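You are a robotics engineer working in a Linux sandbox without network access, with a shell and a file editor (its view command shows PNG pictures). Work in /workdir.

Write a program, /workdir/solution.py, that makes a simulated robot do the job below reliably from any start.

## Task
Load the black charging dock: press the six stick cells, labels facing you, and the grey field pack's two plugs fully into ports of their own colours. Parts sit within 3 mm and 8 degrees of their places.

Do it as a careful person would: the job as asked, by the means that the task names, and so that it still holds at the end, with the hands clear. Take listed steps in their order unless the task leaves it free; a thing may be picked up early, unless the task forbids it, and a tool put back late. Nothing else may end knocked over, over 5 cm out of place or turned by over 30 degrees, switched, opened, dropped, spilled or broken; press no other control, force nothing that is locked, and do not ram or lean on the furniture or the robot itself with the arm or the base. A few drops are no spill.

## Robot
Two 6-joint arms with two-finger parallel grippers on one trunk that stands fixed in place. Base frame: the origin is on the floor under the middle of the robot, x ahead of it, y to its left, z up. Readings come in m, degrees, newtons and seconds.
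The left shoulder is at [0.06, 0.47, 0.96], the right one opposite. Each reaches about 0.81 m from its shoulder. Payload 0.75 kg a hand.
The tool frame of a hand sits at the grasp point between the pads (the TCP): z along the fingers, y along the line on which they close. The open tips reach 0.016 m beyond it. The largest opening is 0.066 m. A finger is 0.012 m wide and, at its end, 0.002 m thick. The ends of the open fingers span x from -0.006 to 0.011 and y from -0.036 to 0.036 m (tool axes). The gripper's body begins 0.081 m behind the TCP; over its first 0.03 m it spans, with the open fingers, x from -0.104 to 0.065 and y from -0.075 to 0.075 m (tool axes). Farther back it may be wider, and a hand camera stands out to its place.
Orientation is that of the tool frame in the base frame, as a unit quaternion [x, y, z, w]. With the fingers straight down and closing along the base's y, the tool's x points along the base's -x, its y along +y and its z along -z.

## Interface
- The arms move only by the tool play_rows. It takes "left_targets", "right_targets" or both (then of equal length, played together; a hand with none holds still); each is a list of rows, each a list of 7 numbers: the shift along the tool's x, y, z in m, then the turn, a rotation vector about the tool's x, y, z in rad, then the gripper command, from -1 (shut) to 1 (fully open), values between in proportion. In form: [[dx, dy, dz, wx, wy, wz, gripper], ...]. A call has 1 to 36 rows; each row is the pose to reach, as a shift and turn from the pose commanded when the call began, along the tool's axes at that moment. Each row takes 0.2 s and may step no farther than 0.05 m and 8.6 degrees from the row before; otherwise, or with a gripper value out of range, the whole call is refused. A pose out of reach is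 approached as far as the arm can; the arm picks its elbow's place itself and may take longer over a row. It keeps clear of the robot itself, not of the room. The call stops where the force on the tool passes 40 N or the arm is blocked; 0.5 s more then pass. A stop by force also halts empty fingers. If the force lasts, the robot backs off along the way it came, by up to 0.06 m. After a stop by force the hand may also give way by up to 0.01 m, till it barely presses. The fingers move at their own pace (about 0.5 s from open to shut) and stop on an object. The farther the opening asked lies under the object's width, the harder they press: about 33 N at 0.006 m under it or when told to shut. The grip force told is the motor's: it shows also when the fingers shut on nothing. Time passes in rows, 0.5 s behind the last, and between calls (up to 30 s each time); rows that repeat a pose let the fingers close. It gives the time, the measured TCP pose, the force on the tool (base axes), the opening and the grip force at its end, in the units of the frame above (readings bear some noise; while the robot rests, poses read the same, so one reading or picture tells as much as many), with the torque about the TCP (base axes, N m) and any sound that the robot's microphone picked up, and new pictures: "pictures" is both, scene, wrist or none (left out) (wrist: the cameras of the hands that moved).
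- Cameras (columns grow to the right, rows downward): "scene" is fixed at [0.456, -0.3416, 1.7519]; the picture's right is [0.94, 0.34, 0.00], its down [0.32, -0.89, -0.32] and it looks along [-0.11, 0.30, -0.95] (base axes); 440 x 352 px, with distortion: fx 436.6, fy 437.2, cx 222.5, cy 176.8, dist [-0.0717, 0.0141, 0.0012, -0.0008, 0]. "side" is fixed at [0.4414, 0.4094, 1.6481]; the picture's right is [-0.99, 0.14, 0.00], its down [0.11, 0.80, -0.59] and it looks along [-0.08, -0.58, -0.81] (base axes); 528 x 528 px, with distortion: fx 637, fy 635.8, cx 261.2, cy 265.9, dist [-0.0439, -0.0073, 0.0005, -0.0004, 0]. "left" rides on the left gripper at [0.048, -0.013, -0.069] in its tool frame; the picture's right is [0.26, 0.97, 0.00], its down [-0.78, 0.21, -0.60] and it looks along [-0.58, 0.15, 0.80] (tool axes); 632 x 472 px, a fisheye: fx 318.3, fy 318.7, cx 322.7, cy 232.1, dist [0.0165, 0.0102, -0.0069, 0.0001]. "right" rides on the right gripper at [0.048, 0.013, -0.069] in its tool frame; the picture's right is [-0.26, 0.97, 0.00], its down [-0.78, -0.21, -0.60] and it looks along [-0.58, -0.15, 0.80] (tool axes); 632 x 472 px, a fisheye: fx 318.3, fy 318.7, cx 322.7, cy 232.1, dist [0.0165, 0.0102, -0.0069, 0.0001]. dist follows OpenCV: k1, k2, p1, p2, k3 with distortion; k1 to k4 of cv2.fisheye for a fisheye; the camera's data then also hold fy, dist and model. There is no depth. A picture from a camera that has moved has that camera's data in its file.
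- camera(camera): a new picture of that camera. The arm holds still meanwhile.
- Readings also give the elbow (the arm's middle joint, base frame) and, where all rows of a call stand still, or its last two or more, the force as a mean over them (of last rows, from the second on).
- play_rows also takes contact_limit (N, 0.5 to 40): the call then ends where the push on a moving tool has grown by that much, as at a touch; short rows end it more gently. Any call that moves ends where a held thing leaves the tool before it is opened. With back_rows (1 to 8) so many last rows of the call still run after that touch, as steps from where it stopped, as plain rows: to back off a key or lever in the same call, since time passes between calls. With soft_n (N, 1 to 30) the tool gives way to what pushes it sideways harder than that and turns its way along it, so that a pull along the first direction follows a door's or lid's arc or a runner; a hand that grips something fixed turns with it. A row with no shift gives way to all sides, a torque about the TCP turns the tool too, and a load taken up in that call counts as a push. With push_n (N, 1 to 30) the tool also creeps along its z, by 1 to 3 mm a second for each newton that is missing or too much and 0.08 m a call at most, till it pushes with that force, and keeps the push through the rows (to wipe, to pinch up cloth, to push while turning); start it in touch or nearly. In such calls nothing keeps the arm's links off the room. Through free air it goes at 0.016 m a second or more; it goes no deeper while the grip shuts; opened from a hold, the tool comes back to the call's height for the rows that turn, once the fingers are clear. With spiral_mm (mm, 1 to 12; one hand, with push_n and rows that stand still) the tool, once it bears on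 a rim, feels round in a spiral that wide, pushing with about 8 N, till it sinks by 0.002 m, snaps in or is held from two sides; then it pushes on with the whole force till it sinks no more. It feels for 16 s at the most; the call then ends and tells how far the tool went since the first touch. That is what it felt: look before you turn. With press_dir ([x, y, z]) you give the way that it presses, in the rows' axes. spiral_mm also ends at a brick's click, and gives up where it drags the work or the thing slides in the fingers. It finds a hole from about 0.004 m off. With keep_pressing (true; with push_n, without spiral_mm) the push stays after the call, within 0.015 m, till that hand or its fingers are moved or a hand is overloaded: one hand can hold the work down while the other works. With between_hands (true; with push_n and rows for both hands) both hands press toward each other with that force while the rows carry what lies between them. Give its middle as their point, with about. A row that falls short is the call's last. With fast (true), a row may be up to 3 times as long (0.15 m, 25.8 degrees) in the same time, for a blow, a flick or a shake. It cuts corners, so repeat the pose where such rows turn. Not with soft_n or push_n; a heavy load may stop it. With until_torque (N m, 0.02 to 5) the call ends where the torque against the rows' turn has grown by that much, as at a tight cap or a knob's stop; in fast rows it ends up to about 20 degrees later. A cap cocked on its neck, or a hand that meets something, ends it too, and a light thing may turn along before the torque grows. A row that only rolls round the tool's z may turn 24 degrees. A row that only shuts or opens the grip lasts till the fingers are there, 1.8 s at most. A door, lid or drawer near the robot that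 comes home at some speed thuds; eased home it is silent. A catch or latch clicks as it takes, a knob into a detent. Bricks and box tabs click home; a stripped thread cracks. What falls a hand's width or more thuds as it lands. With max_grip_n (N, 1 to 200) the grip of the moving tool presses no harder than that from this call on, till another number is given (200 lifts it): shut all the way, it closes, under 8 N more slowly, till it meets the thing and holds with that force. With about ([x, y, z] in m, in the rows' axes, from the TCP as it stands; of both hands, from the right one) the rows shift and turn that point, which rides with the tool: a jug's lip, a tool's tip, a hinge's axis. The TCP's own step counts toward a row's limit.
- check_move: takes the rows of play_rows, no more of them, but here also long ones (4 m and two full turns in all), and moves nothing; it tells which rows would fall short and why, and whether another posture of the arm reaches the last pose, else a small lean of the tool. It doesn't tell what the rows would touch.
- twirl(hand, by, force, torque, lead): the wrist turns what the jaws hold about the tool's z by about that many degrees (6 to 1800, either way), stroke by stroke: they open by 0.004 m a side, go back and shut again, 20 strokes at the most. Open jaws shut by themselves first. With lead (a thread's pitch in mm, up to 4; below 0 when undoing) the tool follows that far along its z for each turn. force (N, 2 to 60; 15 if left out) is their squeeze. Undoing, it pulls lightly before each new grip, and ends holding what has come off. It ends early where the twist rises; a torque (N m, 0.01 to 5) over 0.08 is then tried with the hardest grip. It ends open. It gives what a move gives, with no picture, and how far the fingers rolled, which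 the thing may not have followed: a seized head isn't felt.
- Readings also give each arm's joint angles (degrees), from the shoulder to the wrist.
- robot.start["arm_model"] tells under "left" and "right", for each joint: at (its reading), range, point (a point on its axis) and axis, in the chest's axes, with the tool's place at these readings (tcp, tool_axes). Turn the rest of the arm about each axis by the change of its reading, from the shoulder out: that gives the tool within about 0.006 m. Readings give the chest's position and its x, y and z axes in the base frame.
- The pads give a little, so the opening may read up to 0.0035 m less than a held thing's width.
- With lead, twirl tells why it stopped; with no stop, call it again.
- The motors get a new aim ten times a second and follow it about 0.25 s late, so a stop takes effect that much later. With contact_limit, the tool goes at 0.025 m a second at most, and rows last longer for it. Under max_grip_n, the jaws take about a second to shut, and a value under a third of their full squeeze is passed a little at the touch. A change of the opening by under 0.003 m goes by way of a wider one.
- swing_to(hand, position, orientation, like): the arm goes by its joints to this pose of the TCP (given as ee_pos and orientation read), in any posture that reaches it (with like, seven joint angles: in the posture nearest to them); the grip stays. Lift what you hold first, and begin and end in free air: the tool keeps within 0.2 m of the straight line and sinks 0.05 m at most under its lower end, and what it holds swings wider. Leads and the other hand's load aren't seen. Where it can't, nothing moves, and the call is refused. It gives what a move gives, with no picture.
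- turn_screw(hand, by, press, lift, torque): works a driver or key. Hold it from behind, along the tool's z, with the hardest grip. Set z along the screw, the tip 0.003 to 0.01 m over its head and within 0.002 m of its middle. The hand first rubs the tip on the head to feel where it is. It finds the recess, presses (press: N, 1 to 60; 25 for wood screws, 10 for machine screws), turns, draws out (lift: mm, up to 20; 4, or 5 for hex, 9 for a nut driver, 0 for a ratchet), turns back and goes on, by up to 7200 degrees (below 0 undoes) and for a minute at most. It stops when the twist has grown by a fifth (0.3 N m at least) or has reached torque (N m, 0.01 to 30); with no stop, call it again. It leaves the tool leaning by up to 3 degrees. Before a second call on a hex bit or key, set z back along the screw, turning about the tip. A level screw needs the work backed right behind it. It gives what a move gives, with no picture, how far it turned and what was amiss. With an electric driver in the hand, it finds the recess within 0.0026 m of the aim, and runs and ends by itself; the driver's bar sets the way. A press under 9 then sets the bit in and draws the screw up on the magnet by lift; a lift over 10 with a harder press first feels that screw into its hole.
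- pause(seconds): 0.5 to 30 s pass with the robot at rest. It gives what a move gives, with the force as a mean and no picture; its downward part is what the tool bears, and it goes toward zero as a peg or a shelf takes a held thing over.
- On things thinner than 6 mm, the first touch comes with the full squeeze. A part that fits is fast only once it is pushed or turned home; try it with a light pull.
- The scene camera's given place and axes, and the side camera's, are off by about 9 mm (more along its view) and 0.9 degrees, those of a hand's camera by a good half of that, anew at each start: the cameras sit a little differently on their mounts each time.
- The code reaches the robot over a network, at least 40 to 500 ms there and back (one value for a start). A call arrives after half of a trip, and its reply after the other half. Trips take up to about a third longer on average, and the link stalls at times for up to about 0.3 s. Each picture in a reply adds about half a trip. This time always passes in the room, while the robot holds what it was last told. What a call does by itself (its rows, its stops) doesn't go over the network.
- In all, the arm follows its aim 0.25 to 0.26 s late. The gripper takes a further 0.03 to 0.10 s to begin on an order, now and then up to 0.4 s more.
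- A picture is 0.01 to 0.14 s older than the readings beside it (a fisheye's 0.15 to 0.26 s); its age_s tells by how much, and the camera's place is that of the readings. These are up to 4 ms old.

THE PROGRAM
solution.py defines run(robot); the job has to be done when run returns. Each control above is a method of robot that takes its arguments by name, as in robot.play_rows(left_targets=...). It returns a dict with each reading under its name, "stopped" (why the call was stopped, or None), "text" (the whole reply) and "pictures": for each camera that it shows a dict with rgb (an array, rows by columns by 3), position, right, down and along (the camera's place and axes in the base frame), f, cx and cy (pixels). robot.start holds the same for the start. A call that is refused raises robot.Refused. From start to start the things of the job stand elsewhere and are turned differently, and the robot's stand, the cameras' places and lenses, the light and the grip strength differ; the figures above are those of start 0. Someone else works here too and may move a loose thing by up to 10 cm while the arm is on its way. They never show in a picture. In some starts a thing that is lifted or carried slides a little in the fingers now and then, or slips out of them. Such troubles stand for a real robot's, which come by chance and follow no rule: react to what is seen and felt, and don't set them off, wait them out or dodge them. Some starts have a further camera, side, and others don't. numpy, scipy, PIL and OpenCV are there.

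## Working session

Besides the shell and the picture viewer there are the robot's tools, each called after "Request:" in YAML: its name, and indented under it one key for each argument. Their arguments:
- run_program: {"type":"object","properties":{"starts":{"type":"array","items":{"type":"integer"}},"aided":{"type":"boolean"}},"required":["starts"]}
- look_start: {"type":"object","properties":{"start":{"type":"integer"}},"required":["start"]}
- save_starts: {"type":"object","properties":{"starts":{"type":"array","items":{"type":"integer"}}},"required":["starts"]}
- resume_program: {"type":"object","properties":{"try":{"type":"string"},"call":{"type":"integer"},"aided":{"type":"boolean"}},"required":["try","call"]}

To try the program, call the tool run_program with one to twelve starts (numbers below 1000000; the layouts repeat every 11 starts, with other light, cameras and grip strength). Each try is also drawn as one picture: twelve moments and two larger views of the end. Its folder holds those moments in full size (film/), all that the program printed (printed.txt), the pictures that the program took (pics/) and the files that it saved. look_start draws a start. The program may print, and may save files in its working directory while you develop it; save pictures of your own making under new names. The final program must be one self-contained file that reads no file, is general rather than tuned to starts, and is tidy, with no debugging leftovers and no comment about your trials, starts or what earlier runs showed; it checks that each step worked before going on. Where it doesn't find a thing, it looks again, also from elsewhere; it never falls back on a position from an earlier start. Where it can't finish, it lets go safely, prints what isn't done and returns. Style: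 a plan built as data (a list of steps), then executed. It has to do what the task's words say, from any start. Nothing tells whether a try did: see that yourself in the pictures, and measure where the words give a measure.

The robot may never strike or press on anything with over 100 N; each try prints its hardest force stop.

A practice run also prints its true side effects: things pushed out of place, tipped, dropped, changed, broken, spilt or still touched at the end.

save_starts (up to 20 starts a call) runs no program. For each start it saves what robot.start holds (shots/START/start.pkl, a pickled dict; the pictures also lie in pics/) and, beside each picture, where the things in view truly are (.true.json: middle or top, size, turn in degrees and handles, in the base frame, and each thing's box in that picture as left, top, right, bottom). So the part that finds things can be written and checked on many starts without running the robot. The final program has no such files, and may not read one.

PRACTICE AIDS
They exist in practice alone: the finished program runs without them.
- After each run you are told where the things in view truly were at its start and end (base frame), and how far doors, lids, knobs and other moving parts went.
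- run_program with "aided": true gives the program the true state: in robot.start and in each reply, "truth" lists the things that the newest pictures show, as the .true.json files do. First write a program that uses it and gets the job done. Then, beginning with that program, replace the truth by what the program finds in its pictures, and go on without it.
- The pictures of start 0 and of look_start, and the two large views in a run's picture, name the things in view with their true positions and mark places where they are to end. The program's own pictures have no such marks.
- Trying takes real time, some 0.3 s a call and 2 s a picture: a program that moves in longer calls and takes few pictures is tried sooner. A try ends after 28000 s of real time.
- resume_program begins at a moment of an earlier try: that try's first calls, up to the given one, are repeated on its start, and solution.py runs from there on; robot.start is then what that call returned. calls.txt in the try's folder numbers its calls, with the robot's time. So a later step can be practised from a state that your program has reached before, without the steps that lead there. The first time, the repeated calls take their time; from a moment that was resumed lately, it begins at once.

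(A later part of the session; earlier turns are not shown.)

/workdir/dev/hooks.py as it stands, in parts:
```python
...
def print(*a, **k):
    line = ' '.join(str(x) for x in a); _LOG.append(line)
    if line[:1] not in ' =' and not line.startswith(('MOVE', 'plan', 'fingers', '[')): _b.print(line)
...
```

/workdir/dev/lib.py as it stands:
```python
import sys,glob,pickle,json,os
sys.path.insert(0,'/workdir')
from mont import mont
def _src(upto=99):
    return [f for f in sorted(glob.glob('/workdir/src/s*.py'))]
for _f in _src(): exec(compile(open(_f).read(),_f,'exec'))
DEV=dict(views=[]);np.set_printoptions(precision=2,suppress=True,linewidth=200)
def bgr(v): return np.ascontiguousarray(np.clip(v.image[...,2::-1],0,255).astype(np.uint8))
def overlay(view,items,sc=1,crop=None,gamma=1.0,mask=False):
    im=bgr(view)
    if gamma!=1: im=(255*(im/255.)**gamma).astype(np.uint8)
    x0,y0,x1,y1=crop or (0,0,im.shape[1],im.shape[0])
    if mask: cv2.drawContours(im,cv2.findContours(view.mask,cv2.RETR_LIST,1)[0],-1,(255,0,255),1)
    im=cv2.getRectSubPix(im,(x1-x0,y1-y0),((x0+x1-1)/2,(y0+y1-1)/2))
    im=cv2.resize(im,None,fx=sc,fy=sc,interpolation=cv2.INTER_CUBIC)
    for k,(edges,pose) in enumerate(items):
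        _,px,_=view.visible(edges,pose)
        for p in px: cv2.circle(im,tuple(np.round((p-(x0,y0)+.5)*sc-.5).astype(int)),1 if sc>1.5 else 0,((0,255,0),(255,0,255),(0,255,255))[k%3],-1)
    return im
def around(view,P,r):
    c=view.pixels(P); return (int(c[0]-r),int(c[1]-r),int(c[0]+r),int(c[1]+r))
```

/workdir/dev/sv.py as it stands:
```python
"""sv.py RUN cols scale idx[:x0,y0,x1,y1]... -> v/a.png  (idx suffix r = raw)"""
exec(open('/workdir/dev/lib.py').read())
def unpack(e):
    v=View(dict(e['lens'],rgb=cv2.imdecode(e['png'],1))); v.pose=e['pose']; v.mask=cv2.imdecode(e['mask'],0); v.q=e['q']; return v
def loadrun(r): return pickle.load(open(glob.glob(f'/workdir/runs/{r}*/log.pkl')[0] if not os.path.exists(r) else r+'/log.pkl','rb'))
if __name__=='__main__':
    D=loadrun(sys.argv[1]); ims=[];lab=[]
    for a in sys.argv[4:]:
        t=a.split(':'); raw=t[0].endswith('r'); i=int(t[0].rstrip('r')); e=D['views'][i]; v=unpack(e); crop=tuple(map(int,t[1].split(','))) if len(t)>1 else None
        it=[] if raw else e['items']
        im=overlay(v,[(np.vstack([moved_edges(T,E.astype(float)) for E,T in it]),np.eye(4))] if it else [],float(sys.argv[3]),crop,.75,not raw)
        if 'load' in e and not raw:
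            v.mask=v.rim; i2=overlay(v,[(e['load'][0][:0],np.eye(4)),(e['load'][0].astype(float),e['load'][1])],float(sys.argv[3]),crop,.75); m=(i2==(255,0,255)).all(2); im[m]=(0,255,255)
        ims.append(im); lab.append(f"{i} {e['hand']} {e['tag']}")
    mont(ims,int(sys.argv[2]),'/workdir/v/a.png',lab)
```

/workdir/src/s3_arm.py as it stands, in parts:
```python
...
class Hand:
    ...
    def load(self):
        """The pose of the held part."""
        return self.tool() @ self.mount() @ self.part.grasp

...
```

View /workdir/v/a.png

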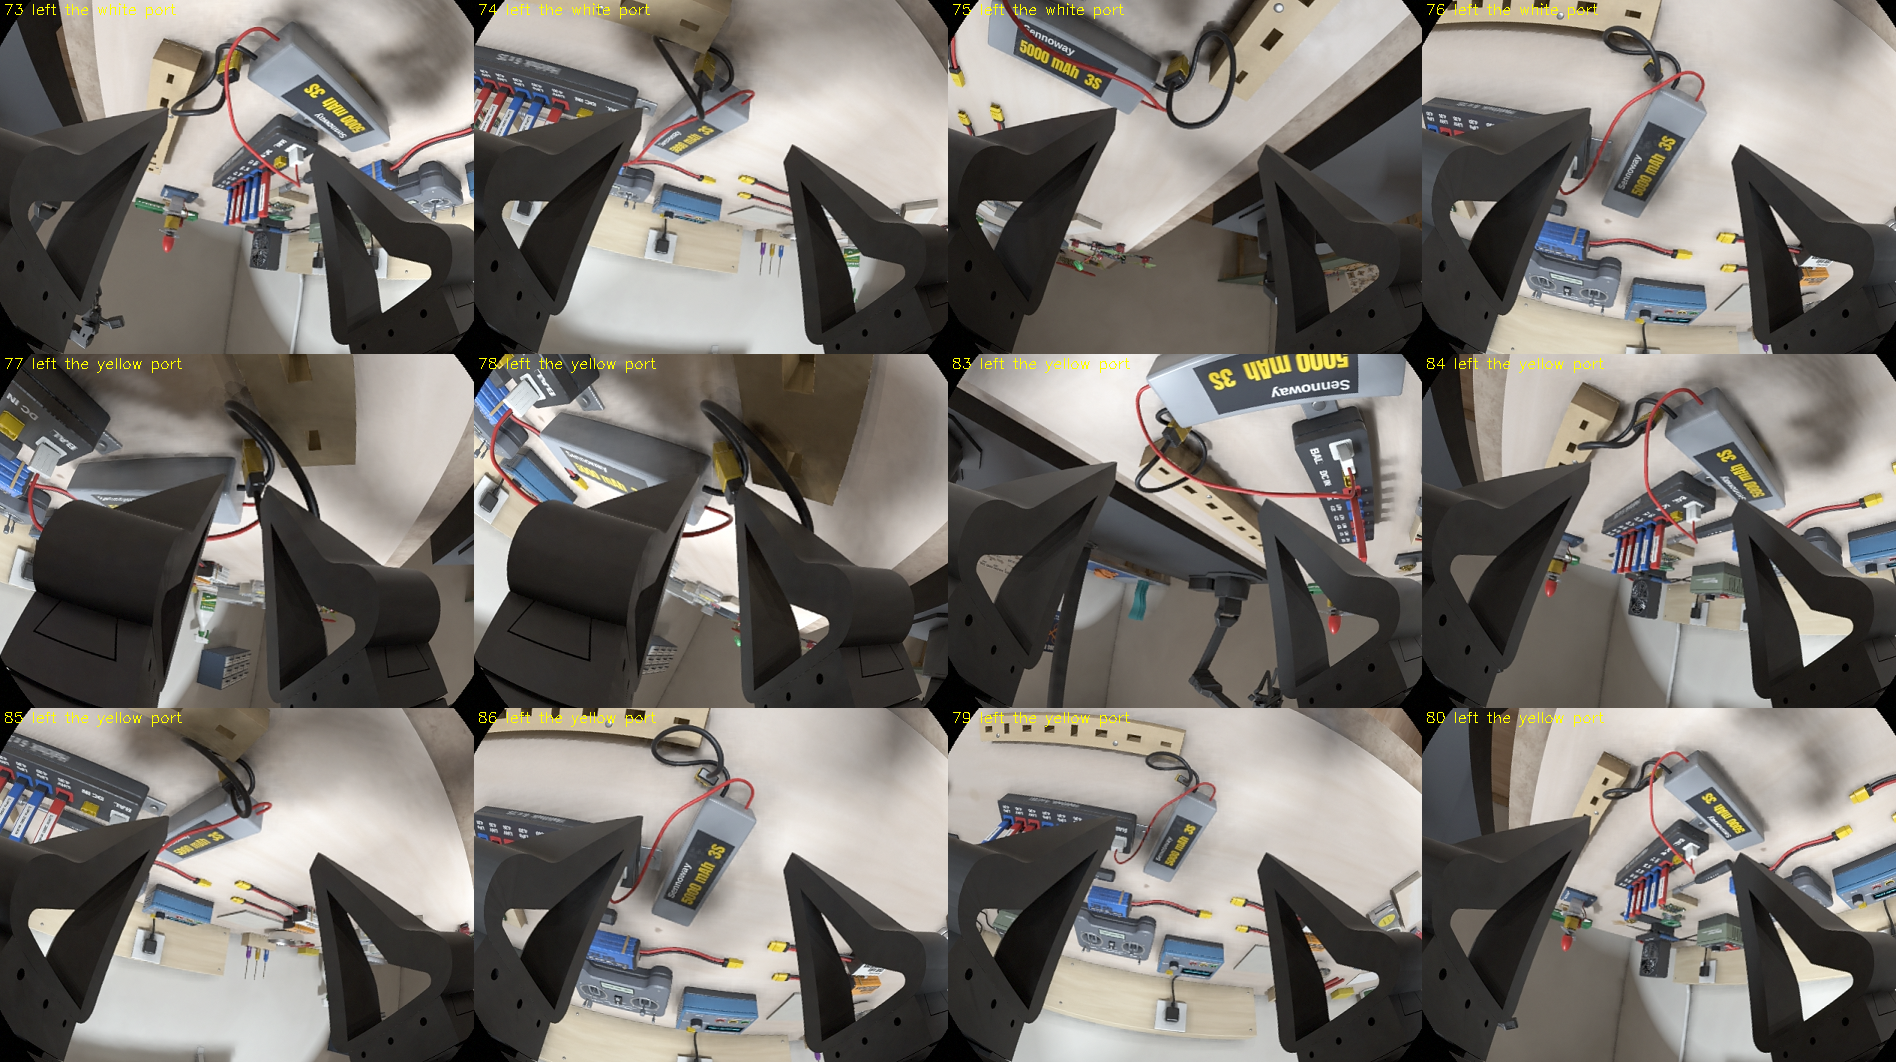

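```bash
cd /workdir; cat > dev/tr.py <<'EOF'
"""tr.py RUN name... : truth changes over time"""
import pickle,sys,glob,numpy as np
D=pickle.load(open(glob.glob(f'/workdir/runs/{sys.argv[1]}*/log.pkl')[0],'rb')); last={}
for n,t in D['truths']:
    for o in t:
        if o['name'] in sys.argv[2:]:
            v=np.r_[np.array(o['middle'])*1000,o.get('turn',o.get('turned',0))]
            if o['name'] not in last or np.abs(v-last[o['name']]).max()>2.5: print(n,o['name'],v.round()); last[o['name']]=v
EOF
python3 - <<'EOF'
import pickle
D=pickle.load(open('/workdir/runs/012_start2/log.pkl','rb')); print(D['truths'][-1][1][:2])
EOF
python3 dev/tr.py 012_start2 "field pack" "balance plug" "field pack plug"; echo; awk '/    pack/{f=1} f' runs/012_start0/dev.txt | grep -v "^    pack\|^    axes\|^    fit\|lock True [0-9/]* [^l]*$" | cut -c1-170; grep -n "!!" runs/012_start0/dev.txt | grep -v snap
```

```text
[{'name': 'stick cell', 'centre': [0.471, -0.052, 0.92], 'size': [0.012, 0.007, 0.068], 'yaw': -90.0, 'tilt': 0, 'foot_top_z': [0.885, 0.954]}, {'name': 'stick cell', 'centre': [0.471, -0.004, 0.92], 'size': [0.012, 0.007, 0.068], 'yaw': -90.0, 'tilt': 1, 'foot_top_z': [0.885, 0.954]}]

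    seek yellow plug 0.81 [-96.73 240.55  -0.3 ]
    study yellow plug 0.78 0.13 (array([-96.67, 240.17,  -0.61]), 1, 61)
    seek white plug 0.79 [-97.34 273.65  -0.58]
    study white plug 0.66 0.01 (array([-97.23, 273.62,  -0.96]), 3, 59)
plan 5 11.73
MOVE white plug left side 270 tilt 5 10.0 the narrow spare slot 0
MOVE white plug left side 0 tilt 55 10.0 the white port 0
MOVE yellow plug right side 0 tilt 40 10.0 the wide spare slot 0
MOVE yellow plug right side 0 tilt 55 10.0 the yellow port 0
==  white plug the narrow spare slot call 308
    confirm 0.54 [ 0.   -0.06  0.04  1.18  0.38 -0.07]
    confirm 0.55 [ 0.04  0.1  -0.05 -2.22  0.08  0.36]
    grasp error [-1.04 -0.62 -0.88]
    width 0.0
Setback: the fingers missed the white plug.
    study yellow plug 0.71 0.13 (array([-93.1 , 241.98,  -0.48]), 0, 57)
    seek white plug 0.47 [ 84.46 398.14  -0.81]
  [v80 c355] left lock False 0/0 [-0.  0. -0.][-0.  0.  0.]
  [v81 c357] left lock False 0/0 [ 0.  0. -0.][-0.  0.  0.]
    study white plug 0.35 0.0 (array([ 88.18, 378.06,   7.3 ]), 91, -33)
    seek white plug 0.47 [-92.88 266.05   0.7 ]
    study white plug 0.39 0.0 (array([-97.14, 242.86,  38.72]), 150, 24)
    seek white plug 0.06 [-92.42 245.37  18.04]
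  [v96 c400] left lock False 0/0 [ 0.  0. -0.][ 0. -0.  0.]
    seek white plug 0.44 [-103.65  251.24   41.5 ]
    study white plug 0.61 0.0 (array([-82.85, 254.4 ,   0.53]), 23, -142)
    study white plug 0.61 0.0 (array([-82.79, 254.23,   0.37]), 23, -142)
plan 4 11.72
MOVE yellow plug right side 0 tilt 35 15.0 the wide spare slot 0
MOVE white plug left side 0 tilt 50 10.0 the white port 0
MOVE yellow plug right side 0 tilt 55 10.0 the yellow port 0
==  yellow plug the wide spare slot call 418
    confirm 0.79 [-0.   -0.    0.04  0.32 -0.22  0.11]
    confirm 0.69 [-0.   -0.    0.01 -0.09 -0.07 -0.15]
    grasp error [ 1.3  -1.85  2.24]
    width 14.5
  [v106 c432] right lock True 76/90 [-0.06 -0.    0.01][-0.24 -0.12  0.35] load [31]/[50] [-0.71  0.28  0.16][ 0.52  0.07 -0.39] at [-91.06 238.31  18.83]
  [v107 c434] right lock True 130/136 [-0.05  0.08  0.07][ 0.25  0.53 -0.1 ] load [42]/[51] [-1.19  5.23  0.36][-3.51 -0.66  6.45] at [-130.93  181.24   37.21]
  [v108 c436] right lock True 94/113 [-0.07  0.12 -0.01][ 0.14 -0.08  0.23] load [36]/[51] [-0.24  0.67  0.58][ 0.44 -0.68 -0.67] at [-137.49  182.06   24.08]
    feel [-0.04  1.18 -1.93] [-0.05  0.3   0.26  0.29 -0.11 -0.02] 0 -1.6
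    press [-0.03  1.19  5.07] [-0.05  0.3   0.26  0.29 -0.11 -0.02]
    press [0.16 1.48 5.1 ] [ 0.01  0.02 -0.17  0.27  0.37 -0.31]
    press [0.47 1.61 5.14] [ 0.11 -0.17 -0.3   0.07  0.75 -0.45]
    press [1.11 2.28 5.  ] [ 0.2  -0.43 -0.13 -0.27  0.38 -0.46]
    press [1.81 2.9  4.88] [ 0.33 -0.77  0.08 -0.78  0.22 -0.1 ]
    press [2.17 3.2  5.  ] [ 0.46 -1.   -0.09 -0.46  0.4   0.08]
    press [2.67 3.6  5.01] [ 0.55 -1.23 -0.26 -0.31  0.49 -0.02]
    press [3.52 4.07 5.07] [ 0.58 -1.55 -0.05 -0.63  0.24  0.12]
  [v109 c451] right lock True 105/122 [-0.04 -0.03  0.06][ 0.07 -0.11  0.1 ] load [40]/[51] [-0.61  0.41  0.63][ 0.36 -0.59 -0.66] at [-135.49  183.11   25.55]
    feel [-2.77 -0.71 -2.07] [ 0.03  0.23  0.05  0.08  0.06 -0.11] 0 -1.6
    press [-2.77 -0.7   4.93] [ 0.03  0.23  0.05  0.08  0.06 -0.11]
    press [-2.53 -0.61  4.88] [-0.09 -0.1  -0.02  0.45  0.04 -0.27]
    press [-1.85 -0.22  5.01] [-0.01 -0.17 -0.29 -0.07  0.25 -0.17]
    press [-1.51 -0.03  4.96] [ 0.01 -0.41 -0.18 -0.22  0.32  0.13]
    press [-1.25  0.27  4.98] [ 0.02 -0.73 -0.11 -0.3   0.22  0.02]
    press [-0.81  0.4   5.04] [ 0.07 -0.97 -0.08 -0.65  0.16  0.04]
    press [-0.56  0.33  5.05] [ 0.13 -1.19 -0.09 -0.49  0.23  0.14]
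    press [-0.22  0.41  5.01] [ 0.25 -1.42 -0.03 -0.68  0.22 -0.02]
  [v110 c466] right lock True 109/124 [-0.09  0.06  0.  ][ 0.16  0.33 -0.16] load [35]/[51] [-0.54 -0.29  0.64][ 0.27 -0.5  -0.37] at [-134.77  182.33   26.86]
    feel [-1.09  0.64 -1.2 ] [-0.02  0.2   0.26  0.09 -0.23 -0.12] 0 -1.6
    feel [-0.25  0.57 -1.55] [-0.02 -0.72  0.31 -0.33  0.04 -0.14] 0 1.6
    press [-0.25  0.57  5.45] [-0.02 -0.72  0.31 -0.33  0.04 -0.14]
    press [0.01 0.5  5.47] [-0.01 -0.97  0.38 -0.49 -0.02 -0.12]
    press [0.08 0.7  5.69] [ 0.1  -1.04  0.1  -0.53  0.28 -0.32]
    press [0.44 0.64 5.71] [ 0.16 -1.28  0.03 -0.48  0.37 -0.41]
    press [1.22 0.56 5.44] [ 0.22 -1.43 -0.12 -0.54  0.51 -0.4 ]
  [v111 c479] right lock True 100/119 [0.03 0.07 0.01][ 0.07 -0.02  0.06] load [36]/[50] [-0.31 -0.69  0.33][ 0.15 -0.67 -0.21] at [-135.36  181.91   24.48]
    feel [-2.67 -0.47 -1.67] [-0.    0.34 -0.1   0.09  0.31 -0.26] 0 -1.6
    press [-2.67 -0.47  5.33] [-0.    0.34 -0.1   0.09  0.31 -0.26]
    press [-1.99  0.29  5.56] [-0.06  0.13 -0.35  0.27  0.49 -0.32]
    press [-1.75  0.45  5.61] [-0.06 -0.31  0.17  0.16  0.26 -0.22]
    press [-1.14  1.34  5.35] [-0.04 -0.41 -0.05  0.01  0.22 -0.14]
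    press [-0.9   1.51  5.4 ] [ 0.05 -0.58 -0.11 -0.35  0.3  -0.1 ]
    press [-0.8   1.64  5.39] [ 0.11 -0.78 -0.24 -0.34  0.42 -0.18]
    press [-0.44  1.91  5.42] [ 0.15 -1.1  -0.11 -0.46  0.26 -0.02]
    press [-0.06  2.14  5.44] [ 0.24 -1.28 -0.15 -0.52  0.28  0.04]
    press [0.7  2.47 5.38] [ 0.28 -1.5  -0.09 -0.45  0.09 -0.39]
  [v112 c495] right lock True 105/121 [0.05 0.03 0.02][-0.02  0.04  0.1 ] load [40]/[50] [-0.85  0.2   0.72][ 0.16 -0.48 -0.23] at [-135.27  183.24   26.88]
    feel [ 0.74 -1.15 -1.38] [ 0.01 -0.06  0.4   0.1  -0.17 -0.04] 0 -1.6
    feel [ 1.17 -0.82 -1.53] [ 0.07 -0.72  0.41 -0.31  0.12 -0.16] 0 1.6
    press [ 1.17 -0.83  5.47] [ 0.07 -0.72  0.41 -0.31  0.12 -0.16]
    press [ 1.17 -0.43  5.37] [ 0.07 -0.93  0.5  -0.32 -0.06 -0.12]
    press [ 1.56 -0.14  5.42] [ 0.2  -0.93  0.34 -0.81  0.1   0.09]
    press [2.36 0.57 5.32] [ 0.24 -0.83 -0.21 -0.29  0.39 -0.51]
    press [3.04 0.39 5.34] [ 0.3  -1.03 -0.28 -0.53  0.48 -0.56]
    press [ 4.52 -0.47 -1.31] [ 0.16 -0.79 -0.01 -0.32  0.03 -0.27]
    seated yellow plug the wide spare slot 0.67 [ 0.03 -0.27  2.14] 5.5
    study yellow plug 0.84 0.04 (array([-136.37,  181.8 ,   19.21]), 15, 0)
    study yellow plug 0.86 0.07 (array([-136.38,  181.86,   19.25]), 15, 0)
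    study white plug 0.69 0.0 (array([-80.  , 257.73,  -0.46]), 34, -145)
plan 4 7.83
MOVE white plug left side 0 tilt 35 10.0 the narrow spare slot 0
MOVE white plug left side 0 tilt 50 10.0 the white port 0
MOVE yellow plug right side 0 tilt 55 10.0 the yellow port 0
==  white plug the narrow spare slot call 544
    confirm 0.78 [-0.   -0.    0.04 -1.04  0.01  0.64]
    confirm 0.63 [-0.01 -0.02 -0.03  0.01 -0.27  0.2 ]
    grasp error [ 0.54  0.54 -0.22]
    width 14.200000000000001
  [v126 c555] left lock True 116/122 [-0.07  0.07 -0.09][-0.14  0.16 -0.13] load [39]/[53] [-0.25  0.29  0.28][ 0.48 -0.54  0.15] at [-79.22 257.82  29.02]
  [v127 c558] left lock True 118/123 [-0.19 -0.02  0.07][-0.01  0.17  0.86] load [28]/[53] [-0.04  0.92  0.03][ 0.06 -0.4   0.06] at [-136.76  216.76   42.47]
  [v128 c560] left lock True 89/97 [-0.02  0.02  0.07][ 0.04 -0.58  0.37] load [33]/[53] [ 0.   -0.75  0.16][-0.07 -0.37  0.11] at [-137.83  215.22   24.77]
    feel [-1.03 -0.24 -2.12] [-0.03  0.01  0.26 -0.32  0.06  0.16] 0 -1.6
    press [-1.03 -0.25  4.28] [-0.03  0.01  0.26 -0.32  0.06  0.16]
    press [-1.18 -0.2   2.06] [-0.12 -0.09  0.43  0.04 -0.1   0.01]
    press [-0.97 -0.27  0.89] [-0.23 -0.17  0.35  0.44  0.03 -0.35]
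    press [-0.78 -0.36  0.88] [-0.31 -0.45  0.3   0.73  0.11 -0.34]
    press [-0.54 -0.59  0.73] [-0.34 -0.73  0.23  0.66  0.12 -0.29]
    seated white plug the narrow spare slot 0.59 [-0.07 -0.09  0.82] 3.3
    study yellow plug 0.82 0.08 (array([-136.29,  181.72,   19.07]), 15, 0)
    study white plug 0.69 0.0 (array([-135.74,  216.08,   17.49]), 3, 175)
plan 3 9.64
MOVE white plug left side 180 tilt 50 10.0 the white port 180
MOVE yellow plug right side 0 tilt 55 10.0 the yellow port 0
==  white plug the white port call 601
    confirm 0.63 [-0.03  0.03  0.04  0.15 -0.28  0.35]
    confirm 0.56 [-0.05  0.    0.05  0.84 -1.   -0.1 ]
    grasp error [ 0.99  0.05 -0.13]
    width 14.0
  [v140 c613] left lock True 91/123 [-0.1  -0.13  0.07][ 0.06 -0.2  -0.13] load [34]/[53] [-0.12  0.44 -0.01][-0.21 -0.32  0.29] at [-137.31  216.49   34.62]
  [v141 c615] left lock True 83/107 [-0.19 -0.11 -0.01][-0.22  0.43  0.33] load [38]/[53] [-0.06 -0.   -0.24][-0.02 -0.23  0.06] at [ -1.26 178.22  43.46]
  [v142 c617] left lock True 67/92 [-0.04  0.   -0.04][ 0.03 -0.71  0.41] load [41]/[53] [ 0.05  0.55 -0.06][ 0.02 -0.28 -0.08] at [ -1.05 178.96  24.92]
    feel [-1.14 -0.59 -0.91] [-0.3  -0.2   0.77  0.09 -0.34 -0.38] 0 -1.6
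    feel [-1.16 -0.93 -2.35] [-0.42 -0.12 -0.27 -0.01  0.01 -0.1 ] 0 1.6
    press [1.16 0.93 4.05] [-0.42 -0.12 -0.27 -0.01  0.01 -0.1 ]
    press [0.88 0.99 3.58] [-0.47 -0.04 -0.84 -0.21  0.78  0.55]
    press [0.79 1.1  3.2 ] [-0.52 -0.12 -0.56 -0.33  0.9   0.34]
    press [0.88 1.38 2.28] [-0.55 -0.51  0.15 -0.31  0.31  0.49]
  !! c627 play_rows None ['heard: snap']
    press [0.88 1.35 0.42] [-0.62 -0.51 -0.42 -0.21  0.8   0.29]
    seated white plug the white port 0.72 [-0.08  0.71  0.36] 1.6
    study yellow plug 0.78 0.07 (array([-135.77,  180.58,   23.14]), 35, 4)
plan 2 4.19
MOVE yellow plug right side 0 tilt 62 15.0 the yellow port 0
==  yellow plug the yellow port call 646
    confirm 0.81 [ 0.01  0.01  0.03 -1.03  0.1  -0.06]
  [v149 c650] right lock False 53/102 [0.05 0.15 0.02][ 0.38 -0.77  0.55]
    confirm 0.73 [ 0.    0.01 -0.01  0.01 -0.51  0.65]
    grasp error [-0.19  2.57  1.54]
    width 14.8
  [v150 c657] right lock True 141/176 [0.03 0.02 0.05][ 0.32 -0.39  0.06] load [44]/[55] [0.09 0.46 0.15][ 0.39  0.2  -0.84] at [-137.11  179.62   45.54]
  [v151 c659] right lock True 104/118 [-0.03  0.16 -0.08][ 0.04 -0.35 -0.06] load [40]/[55] [ 0.45  0.21 -0.76][ 0.03  0.17 -0.1 ] at [ -0.05 149.65  47.47]
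  [v152 c661] right lock True 71/94 [ 0.04 -0.   -0.04][-0.12 -0.04 -0.21] load [46]/[55] [ 0.33  0.87 -0.02][-0.18  0.23  0.27] at [ -0.7  150.56  32.84]
    feel [-0.69  0.22 -0.64] [ 0.26  0.15  0.29 -0.04  0.36  0.11] 0 -1.6
    feel [ 0.19  0.69 -1.31] [ 0.22 -0.61  0.16 -0.27  0.58 -0.15] 0 1.6
    feel [ 0.13  0.55 -1.6 ] [ 0.25 -1.04  0.17 -0.49 -0.17 -0.29] 0 -1.6
    press [0.13 0.55 5.4 ] [ 0.25 -1.04  0.17 -0.49 -0.17 -0.29]
    press [0.13 0.64 4.49] [ 0.28 -1.1  -0.24 -0.16  0.1  -0.76]
    press [0.63 0.72 4.13] [ 0.36 -1.14 -0.36 -0.43  0.44 -0.48]
    press [0.71 0.51 3.95] [ 0.41 -1.46 -0.03 -0.67  0.61 -0.27]
    press [1.29 0.46 3.57] [ 0.46 -1.58 -0.36 -0.56  0.72 -0.77]
    press [2.17 0.56 3.23] [ 0.53 -1.72 -0.21 -0.93  0.59 -0.38]
    press [2.37 0.61 3.02] [ 0.61 -1.89 -0.41 -0.28  0.78 -0.76]
    press [2.75 0.52 2.85] [ 0.59 -2.14 -0.15 -0.63  0.59 -0.61]
    press [3.73 0.56 2.24] [ 0.62 -2.22 -0.13 -1.33  0.6  -0.42]
    press [4.64 0.62 1.91] [ 0.62 -2.28 -0.23 -0.98  0.7  -0.65]
    press [5.22 0.65 1.54] [ 0.58 -2.47 -0.2  -0.63  0.56 -0.89]
    press [6.1  0.79 0.77] [ 0.57 -2.52 -0.3  -0.58  0.63 -0.86]
    press [6.58 0.7  0.4 ] [ 0.64 -2.55 -0.5  -0.48  0.94 -0.84]
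    press [6.71 0.39 0.25] [ 0.6  -2.92  0.15 -0.91  0.5  -0.39]
  !! c682 play_rows stopped in row 1 (right hand): the force on the tool passed its limit at 40 N (the readings are from after the stop); the commanded pose is now the me
    press [6.51 0.36 0.22] [0.   1.3  0.4  0.25 0.05 0.  ]
    seated yellow plug the yellow port 0.7 [0.04 0.07 4.33] 3.5
Setback: the yellow plug does not sit in the yellow port.
    seek yellow plug 0.73 [  0.1  150.54  28.49]
    study yellow plug 0.72 0.12 (array([ -0.78, 150.44,  28.69]), 11, -1)
plan 2 4.9
MOVE yellow plug right side 0 tilt 62 15.0 the yellow port 0
==  yellow plug the yellow port call 719
    confirm 0.74 [-0.01  0.01  0.02 -0.03 -0.1  -0.13]
    confirm 0.74 [-0.   -0.01 -0.01  0.4  -0.3  -0.11]
    grasp error [ 1.13 -0.17  1.7 ]
    width 14.5
  [v164 c730] right lock True 101/125 [-0.06 -0.    0.01][-0.02 -0.18  0.29] load [41]/[53] [-0.33 -0.19  0.49][ 0.58 -0.03 -0.64] at [ -1.31 149.39  48.23]
  [v165 c732] right lock True 95/119 [-0.03  0.05  0.05][ 0.08 -0.22  0.29] load [36]/[53] [-0.05 -0.4   0.43][ 0.24 -0.03 -0.35] at [ -1.35 151.26  47.86]
  [v166 c734] right lock True 78/107 [ 0.   -0.03 -0.  ][ 0.15  0.24 -0.43] load [43]/[53] [-0.11 -0.11  0.47][ 0.07 -0.   -0.4 ] at [ -0.81 150.72  34.  ]
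    feel [ 0.48 -1.57  0.23] [ 0.08  0.12  0.27 -0.4   0.06  0.27] 0 -1.6
    feel [ 0.64 -1.43  0.12] [ 0.07 -0.39  0.03 -0.2   0.56 -0.13] 0 1.6
    feel [ 0.74 -1.44  0.12] [ 0.05 -0.53  0.08 -0.13 -0.34 -0.21] 0.1 -1.6
    feel [ 1.97 -0.19  0.08] [-0.03 -0.4   0.06 -0.45  0.44 -0.23] 0.2 3.4
    feel [ 1.74 -0.35  0.19] [ 0.06 -0.43 -0.   -0.8  -0.54  0.35] -0.0 -1.4
    feel [ 2.14 -0.07 -0.  ] [-0.01 -0.53  0.09 -0.92  0.52 -0.25] -0.1 4.0
    feel [ 1.23 -0.53  0.27] [ 0.2  -0.23 -0.48 -0.7  -0.06 -0.25] -0.2 -2.0
    feel [ 1.98  0.14 -0.  ] [ 0.11 -0.52 -0.33 -0.64  1.03 -0.23] 0.4 4.0
    feel [ 1.55 -0.37  0.11] [ 0.2  -0.48 -0.28 -0.62 -0.32  0.  ] 0.7 -2.5
    feel [3.27 1.05 0.15] [-0.04 -0.56 -0.17 -0.27  0.4  -0.26] 1.3 4.0
  [v167 c751] right lock True 69/97 [ 0.02  0.02 -0.02][-0.09 -0.05  0.04] load [43]/[52] [-0.06 -0.86  0.34][-0.3   0.01 -0.05] at [  0.29 149.13  31.81]
    feel [-0.96 -0.1  -0.64] [-0.04  0.26 -0.1  -0.6   0.07  0.07] 0 -1.6
    feel [-0.66 -0.21 -1.24] [-0.08 -0.77 -0.03 -0.7   0.35  0.06] 0 1.6
    feel [-0.86 -0.28 -2.15] [-0.06 -1.03  0.02 -0.72 -0.46  0.05] 0 -1.6
    press [-0.86 -0.28  4.85] [-0.06 -1.03  0.02 -0.72 -0.46  0.05]
    press [-0.67 -0.2   4.79] [ 0.   -1.19 -0.05 -1.   -0.32  0.48]
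    press [-0.55  0.11  4.42] [ 0.09 -1.31 -0.18 -0.74 -0.18  0.12]
    press [-0.44  0.07  4.14] [ 0.28 -1.19 -0.78 -0.59  0.56 -0.36]
    press [-0.54  0.14  3.74] [ 0.36 -1.58  0.05 -0.46  0.39 -0.56]
    press [-0.26  0.27  3.36] [ 0.47 -1.76 -0.18 -0.6   0.68 -0.55]
  !! c764 play_rows None ['heard: snap']
    press [-0.06  0.31  0.66] [ 0.58 -1.73 -0.29 -0.53  0.66 -0.37]
    seated yellow plug the yellow port 0.75 [0.03 0.36 0.68] 1.2
    seated yellow plug the yellow port 0.71 [-0.02  0.33  0.19] 2.0
    seated white plug the white port 0.79 [0.17 0.31 0.29] 0.9
    seated blue cell the blue port 1 0.86 [-0.18  0.15 -0.07] 0.7
    seated red cell the red port 2 0.82 [-0.21  0.    0.  ] 1.2
    seated red cell the red port 3 0.9 [-0.4   0.06  0.13] 1.6
    seated blue cell the blue port 4 0.91 [-0.33  0.15  0.16] 1.9
    seated blue cell the blue port 5 0.86 [-0.19  0.1  -0.16] 1.0
    seated red cell the red port 6 0.87 [-0.25 -0.07  0.1 ] 1.9
All cells and plugs are docked.
calls 785 views 175 cpu 380
461:  !! c682 play_rows stopped in row 1 (right hand): the force on the tool passed its limit at 40 N (the readings are from after the stop); the commanded pose is now the measured one ['stopped in row 1 (right hand): the force on the tool passed its limit at 40 N (the readings are from after the stop); the commanded pose is now the measured one']Traceback (most recent call last):
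  File "/workdir/dev/tr.py", line 7, in <module>
    v=np.r_[np.array(o['middle'])*1000,o.get('turn',o.get('turned',0))]
                     ~^^^^^^^^^^
KeyError: 'middle'
```

```bash
cd /workdir; sed -i "s/o\['middle'\]/o['centre']/; s/o.get('turn',o.get('turned',0))/o.get('yaw',0),o.get('tilt',0)/" dev/tr.py; python3 dev/tr.py 012_start2 "field pack" "balance plug" "field pack plug"; python3 dev/sv.py 012_start2 4 .75 76r 77r 78r 79r 80r 84r 85r 86r 92r 93r 94r 106r
```

```text
1 field pack plug [216. 100. 862.  79.  54.]
1 balance plug [ 377.  163.  879. -135.   35.]
1 field pack [ 466.  217.  882. -150.    0.]
356 balance plug [ 374.  168.  878. -143.   49.]
358 balance plug [ 373.  169.  878. -146.   52.]
359 field pack plug [215. 101. 862.  76.  54.]
409 field pack plug [215. 101. 861.  79.  55.]
410 field pack plug [215. 101. 890.  79.  55.]
412 field pack plug [328.  45. 979. -81.  55.]
412 balance plug [ 354.  168.  880. -129.   29.]
412 field pack [ 433.  204.  882. -158.    0.]
413 field pack plug [471.  71. 933. -91.   1.]
413 balance plug [ 363.  137.  873. -162.   71.]
413 field pack [ 455.  183.  882. -132.    0.]
415 field pack plug [472.  71. 919. -90.   1.]
415 balance plug [ 363.  136.  872. -162.   88.]
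420 field pack plug [472.  72. 916. -90.   1.]
429 field pack plug [472.  69. 914. -90.   1.]
435 field pack plug [470.  69. 919. -90.   1.]
438 field pack plug [472.  72. 917. -91.   1.]
443 field pack plug [475.  73. 918. -90.   1.]
444 field pack plug [472.  70. 920. -90.   1.]
447 field pack plug [472.  70. 917. -91.   1.]
460 field pack plug [475.  70. 917. -90.   2.]
464 field pack plug [474.  71. 923. -91.   1.]
465 field pack plug [473.  70. 918. -91.   1.]
471 field pack plug [472.  73. 917. -92.   2.]
478 field pack plug [473.  69. 918. -90.   2.]
496 field pack plug [473.  70. 921. -90.   1.]
499 field pack plug [472.  70. 917. -91.   1.]
508 field pack plug [473.  69. 920. -90.   1.]
511 field pack plug [474.  71. 917. -91.   1.]
512 field pack plug [476.  76. 917. -91.   1.]
513 field pack plug [471.  74. 914. -92.   1.]
520 field pack plug [471.  71. 914. -91.   1.]
533 field pack plug [471.  68. 914. -92.   2.]
537 field pack plug [471.  69. 920. -91.   1.]
540 field pack plug [473.  70. 917. -91.   1.]
543 field pack plug [475.  73. 917. -91.   1.]
545 field pack plug [478.  76. 917. -91.   1.]
546 field pack plug [475.  71. 921. -90.   1.]
549 field pack plug [472.  70. 917. -91.   1.]
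550 field pack plug [475.  75. 917. -91.   2.]
551 field pack plug [475.  77. 914. -91.   2.]
552 field pack plug [471.  74. 914. -92.   1.]
556 field pack plug [471.  74. 911. -92.   0.]
560 field pack plug [472.  73. 911. -91.   3.]
563 field pack plug [472.  73. 908. -91.   3.]
```

View /workdir/v/a.png

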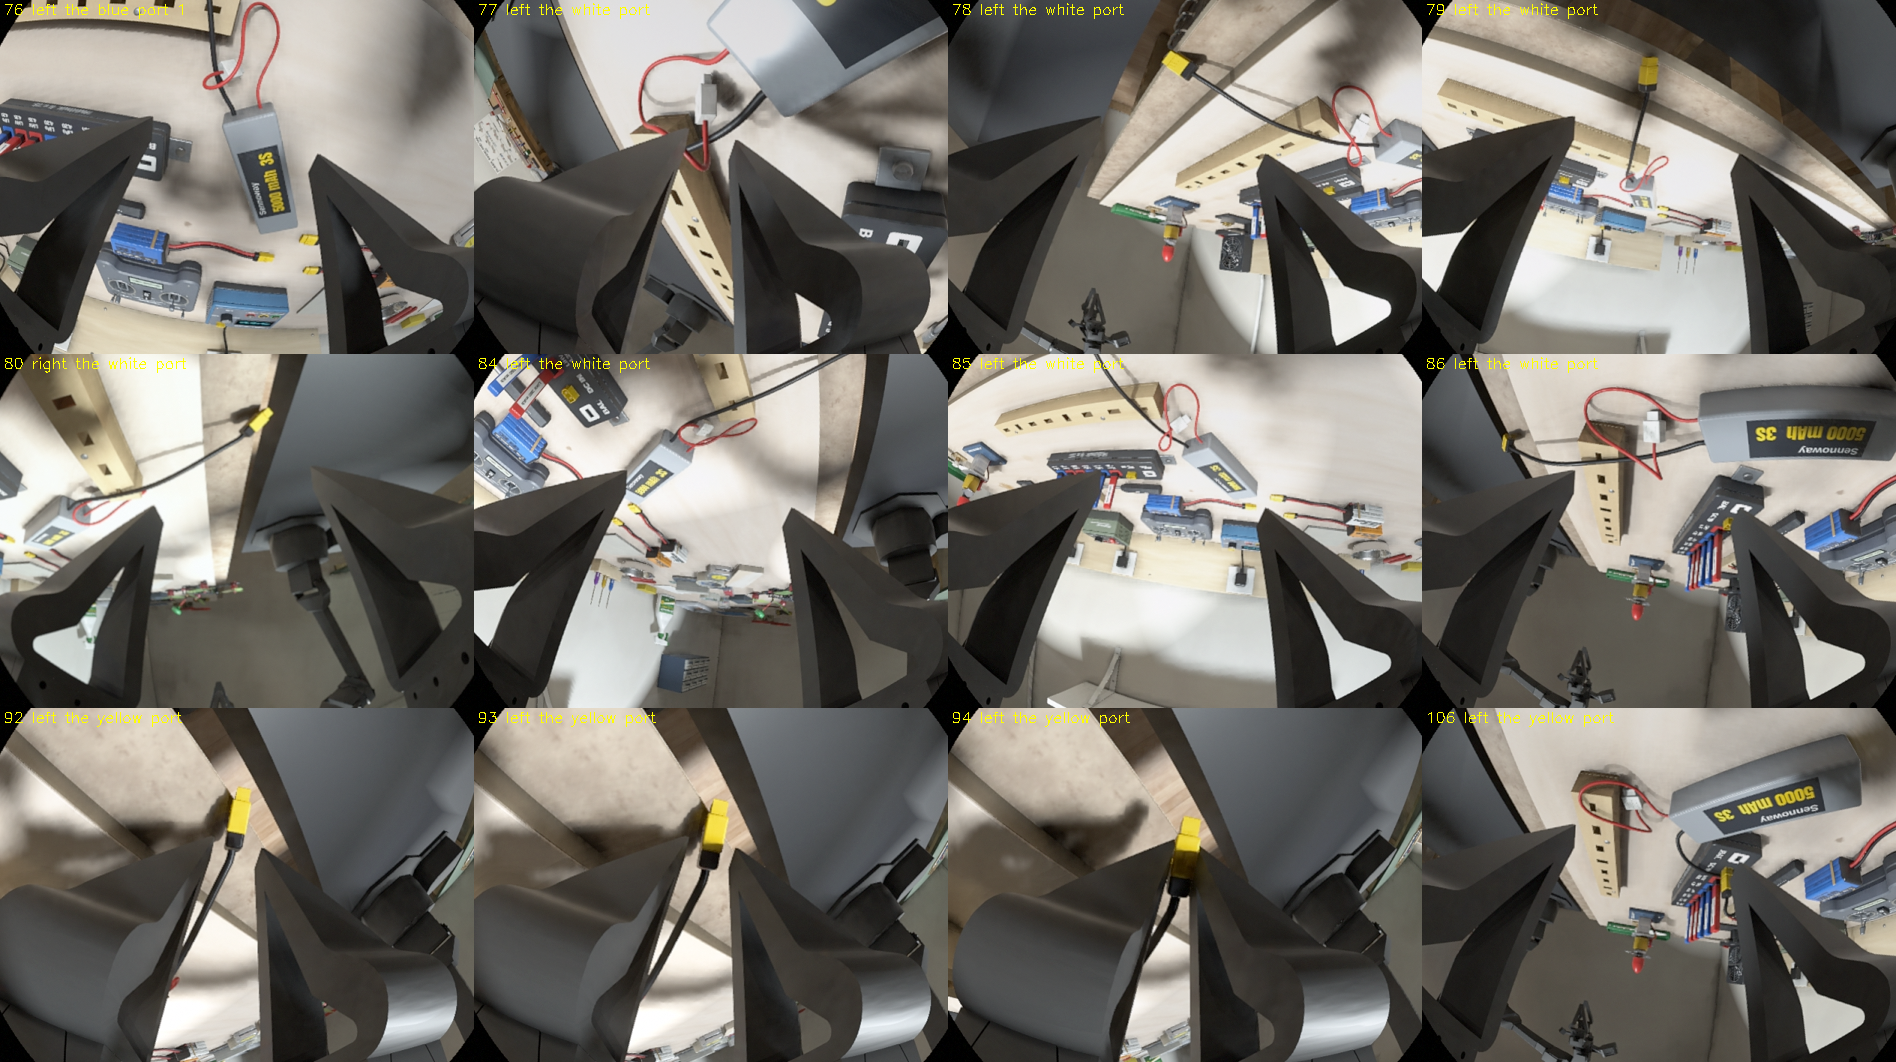

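```bash
cd /workdir; head -5 runs/012_start0/calls.txt; ls runs/; ls runs/005*/ runs/006*/; cat dev/f1.py; sed -n 1,40p dev/x1.py
```

```text
1 1.0 s play_rows
2 2.0 s play_rows
3 2.8 s swing_to
4 10.4 s play_rows
5 12.0 s play_rows
002_start2
003_start0
004_start0
005_start12
005_start2
005_start4
005_start7
006_start4
007_start1
007_start3
008_start0
008_start1
008_start2
008_start5
009_start1
009_start2
009_start4
009_start6
009_start7
009_start8
009_start9
010_start0
010_start2
010_start8
011_start2
012_start0
012_start1
012_start2
012_start8
runs/005_start12/:
calls.txt
film
film.png
id.pkl
log.pkl
pics
printed.txt
solution.py

runs/005_start2/:
calls.txt
film
film.png
id.pkl
log.pkl
pics
printed.txt
solution.py

runs/005_start4/:
calls.txt
film
film.png
id.pkl
log.pkl
pics
printed.txt
solution.py

runs/005_start7/:
calls.txt
film
film.png
id.pkl
log.pkl
pics
printed.txt
solution.py

runs/006_start4/:
calls.txt
film
film.png
log.pkl
pics
printed.txt
solution.py
exec(open('/workdir/dev/lib.py').read())
import time
for st in range(20):
    s=pickle.load(open(f'shots/{st}/start.pkl','rb')); th=json.load(open(f'shots/{st}/pics/000_scene.true.json'))['things']
    c=[t['centre'] for t in th if t['name']=='stick cell']
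    o=''
    for cam in ('scene','side'):
        if cam not in s['pictures']: continue
        v=View(s['pictures'][cam]); t=time.time()
        sc,p=find(v,dock_probes(),(500,-50,870),(250,400),(-40,0,40))
        sr,r=find(v,rack_probes(),(p[0],p[1],p[2]),(250,250),(0,))
        o+=f' | {cam} {sc:.2f} {p} rack {sr:.2f} {(r-p)} {time.time()-t:.1f}'
    print(st,c and (c[0][0]+.136,round(min(x[1] for x in c)+.014,3)),o)


def run(robot):
    bench = Bench(robot)
    find_dock(bench)
    print('bench', bench.calibration.state[:4])
    hand = bench.hands[0]
    survey(bench, hand)
    print(bench.calibration.state[:26])
    for i, (c, yaw) in enumerate((('red', 0), ('blue', 90), ('blue', 0), ('red', 180), ('red', 90), ('blue', 0))):
        bench.cells.append(Part(c, cell_edges(c), CELL, bench.rack() @ shift(0, 32 * i, 4) @ spin(Z, yaw), ('slot', i)))
    for ci, port, step in ((0, 1, 0.25), (2, 3, 0.25)):
        cell = bench.cells[ci]
        G_ = shift(0, 0, 50) @ tilted(0, 45) @ shift(*-PAD)
        hand.opening = 24
        bench.travel(hand, shift(-20, 0, 25) @ cell.pose @ G_)
        bench.look(hand)
        hand.glide([cell.pose @ G_]); bench.look(hand)
        print('pre-grasp err', untwist(inverse(cell.pose @ G_) @ hand.tool()))
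        hand.glide([cell.pose @ G_]); bench.look(hand)
        print('pre-grasp err', untwist(inverse(cell.pose @ G_) @ hand.tool()))
        hand.grip(0)
        print('width', hand.width)
        cell.grasp, hand.part, cell.site = inverse(hand.tool() @ hand.mount()) @ cell.pose, cell, None
        bench.look(hand)
        hand.glide([shift(0, 0, 36) @ hand.tool()]); bench.look(hand)
        def at(): return hand.tool() @ hand.mount() @ cell.grasp
        def tool_for(pose): return pose @ inverse(hand.mount() @ cell.grasp)
        seat = shift(0, 24 * port, DECK)
        bench.travel(hand, tool_for(shift(0, 0, 14) @ seat)); bench.look(hand)
        for k in range(3):
            hand.go([hand.joints(tool_for(shift(0, 0, 4) @ seat))]); print('hover', untwist(inverse(seat) @ at()), np.degrees(hand.q - hand.aim)); bench.look(hand)
        for k in range(8):
            e = hand.joints(tool_for(shift(0, 0, 3) @ seat)) - hand.q
            hand.play([hand.aim + e] * 2); p = untwist(inverse(seat) @ at()); print('nudge', np.degrees(e), p[3:], np.degrees(hand.q - hand.aim))
            if k < 3 or np.hypot(*p[3:5]) < 0.3: bench.look(hand)
            if k >= 3 and np.hypot(*untwist(inverse(seat) @ at())[3:5]) < 0.3: break
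        for k in range(22):
            hand.play([hand.aim + np.radians([0, step, 0, 0, 0, 0])] * 2)
            print('push', k, untwist(inverse(seat) @ at())[3:], np.degrees(hand.q - hand.aim), hand.reply['right_ft_force'])
```

```bash
cd /workdir; python3 - <<'EOF'
import pickle
d=pickle.load(open('runs/005_start2/id.pkl','rb')); print(type(d), len(d)); 
x=d[0] if isinstance(d,list) else list(d.items())[0]; print(str(x)[:900])
D=pickle.load(open('runs/005_start2/log.pkl','rb')); print(type(D), (D.keys() if isinstance(D,dict) else len(D)))
EOF
grep push runs/006_start4/printed.txt | head -30; ls runs/011_start2; cat runs/012_start0/pics/845_right.json | head -30
```

```text
<class 'tuple'> 3
push 0 [0.92 0.41 2.04] [-0.02  0.7   0.15 -0.07  0.14  0.33] [0.4, 0.8, 3.6]
push 1 [ 0.2  -0.32  1.12] [-0.07  0.43  0.24  0.21  0.17 -0.11] [-1.3, -2.8, 1.7]
push 2 [0.28 0.05 0.91] [-0.09  0.17  0.29  0.26 -0.02 -0.21] [1.1, 1.1, 4.2]
push 3 [-0.07  0.53 -1.02] [-0.1   0.1   0.26  0.31 -0.09 -0.18] [-7.9, -8.3, 0.9]
push 4 [-0.04  0.5  -1.11] [-0.09 -0.04  0.04  0.45  0.13 -0.36] [-5.6, -7.3, 3.9]
push 5 [ 0.24  0.39 -2.33] [-0.07 -0.18  0.14  0.16  0.01 -0.19] [-7.8, -9.3, 5.3]
push 6 [-0.25  0.22 -2.51] [-0.05 -0.3  -0.06  0.28  0.22 -0.33] [-3.4, -3.1, 8.6]
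push 7 [-0.26  0.1  -2.81] [ 0.   -0.54  0.02  0.04  0.2  -0.24] [-3.3, -1.0, 10.2]
push 8 [-0.11  0.05 -6.24] [ 0.04 -0.44  0.12 -0.29  0.01 -0.07] [-3.3, -3.5, 8.0]
push 9 [ 0.04 -0.14 -6.62] [ 0.03 -0.67  0.12 -0.3  -0.01 -0.06] [-2.4, -0.9, 11.0]
push 10 [ 0.12  0.02 -6.62] [-0.01 -0.96  0.19 -0.24 -0.2  -0.18] [-3.5, -1.6, 12.9]
push 11 [ 0.94  0.22 -6.71] [ 0.03 -1.1   0.14 -0.64 -0.24  0.  ] [-7.7, -7.8, 11.4]
push 12 [ 0.04 -0.16 -6.78] [ 0.03 -1.23 -0.12 -0.44  0.05 -0.13] [-2.6, -0.8, 14.4]
push 13 [ 0.26 -0.03 -6.78] [ 0.06 -1.48 -0.04 -0.68 -0.03  0.08] [-2.6, -0.3, 15.9]
push 14 [ 0.74  0.01 -6.88] [ 0.12 -1.66 -0.05 -1.05 -0.02  0.37] [-9.3, -8.7, 14.9]
push 15 [ 0.12 -0.16 -6.6 ] [ 0.14 -1.82 -0.2  -1.04  0.08 -0.16] [-4.9, -2.5, 17.6]
push 16 [ 0.33 -0.06 -6.59] [ 0.13 -2.03 -0.27 -1.02  0.1  -0.2 ] [-5.9, -6.3, 17.5]
push 17 [ 0.53 -0.11 -6.59] [ 0.1  -2.27 -0.28 -0.99  0.04 -0.35] [-8.3, -8.6, 17.7]
push 18 [-0.25 -0.12 -6.55] [ 0.07 -2.49 -0.39 -0.81  0.11 -0.53] [-3.3, -2.6, 21.3]
push 19 [ 0.74 -0.01 -6.76] [ 0.03 -2.71 -0.27 -1.17 -0.17 -0.1 ] [-2.6, -0.3, 21.8]
push 20 [ 1.04 -0.07 -6.76] [-0.   -2.95 -0.3  -1.13 -0.22 -0.27] [-6.8, -6.3, 22.0]
push 21 [ 0.59  0.09 -6.41] [-0.   -2.84 -0.98 -0.89  0.35 -0.46] [-9.4, -8.5, 21.8]
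push 0 [ 0.12 -0.06  2.86] [-0.18 -0.03  0.98  0.24 -0.38 -0.13] [-5.9, -7.3, -0.7]
push 1 [-0.39  0.1  -0.07] [-0.1   0.01  0.98  0.13 -0.36 -0.05] [-8.1, -12.6, -0.2]
push 2 [-0.38  0.09 -0.47] [-0.07 -0.14  0.87  0.07 -0.24 -0.03] [-8.0, -11.3, -0.1]
push 3 [ 0.04  0.08 -0.69] [-0.08 -0.33  0.82  0.06 -0.25 -0.03] [-6.2, -6.3, 2.2]
push 4 [ 0.27  0.38 -1.6 ] [-0.04 -0.24  0.34  0.13  0.08 -0.3 ] [-8.6, -10.7, 3.3]
push 5 [ 0.34  0.53 -1.7 ] [-0.04 -0.58  0.58  0.02 -0.18 -0.13] [-1.8, -2.8, 6.7]
push 6 [-0.23  0.15 -2.16] [-0.05 -0.84  0.67  0.01 -0.28 -0.2 ] [-2.0, 0.5, 9.2]
push 7 [-0.33  0.09 -3.05] [ 0.03 -0.99  0.71 -0.26 -0.27 -0.2 ] [-5.4, -5.3, 9.3]
calls.txt
film
film.png
pics
printed.txt
solution.py
{"position": [0.4437, -0.1174, 0.9997], "right": [-0.0799, 0.9853, 0.1512], "down": [0.2052, -0.1322, 0.9697], "along": [0.9754, 0.1085, -0.1917], "f": 318.3, "cx": 322.7, "cy": 232.1, "fy": 318.7, "dist": [0.0165, 0.0102, -0.0069, 0.0001], "model": "fisheye", "age_s": 0.187}Traceback (most recent call last):
  File "<stdin>", line 3, in <module>
AttributeError: 'tuple' object has no attribute 'items'
```

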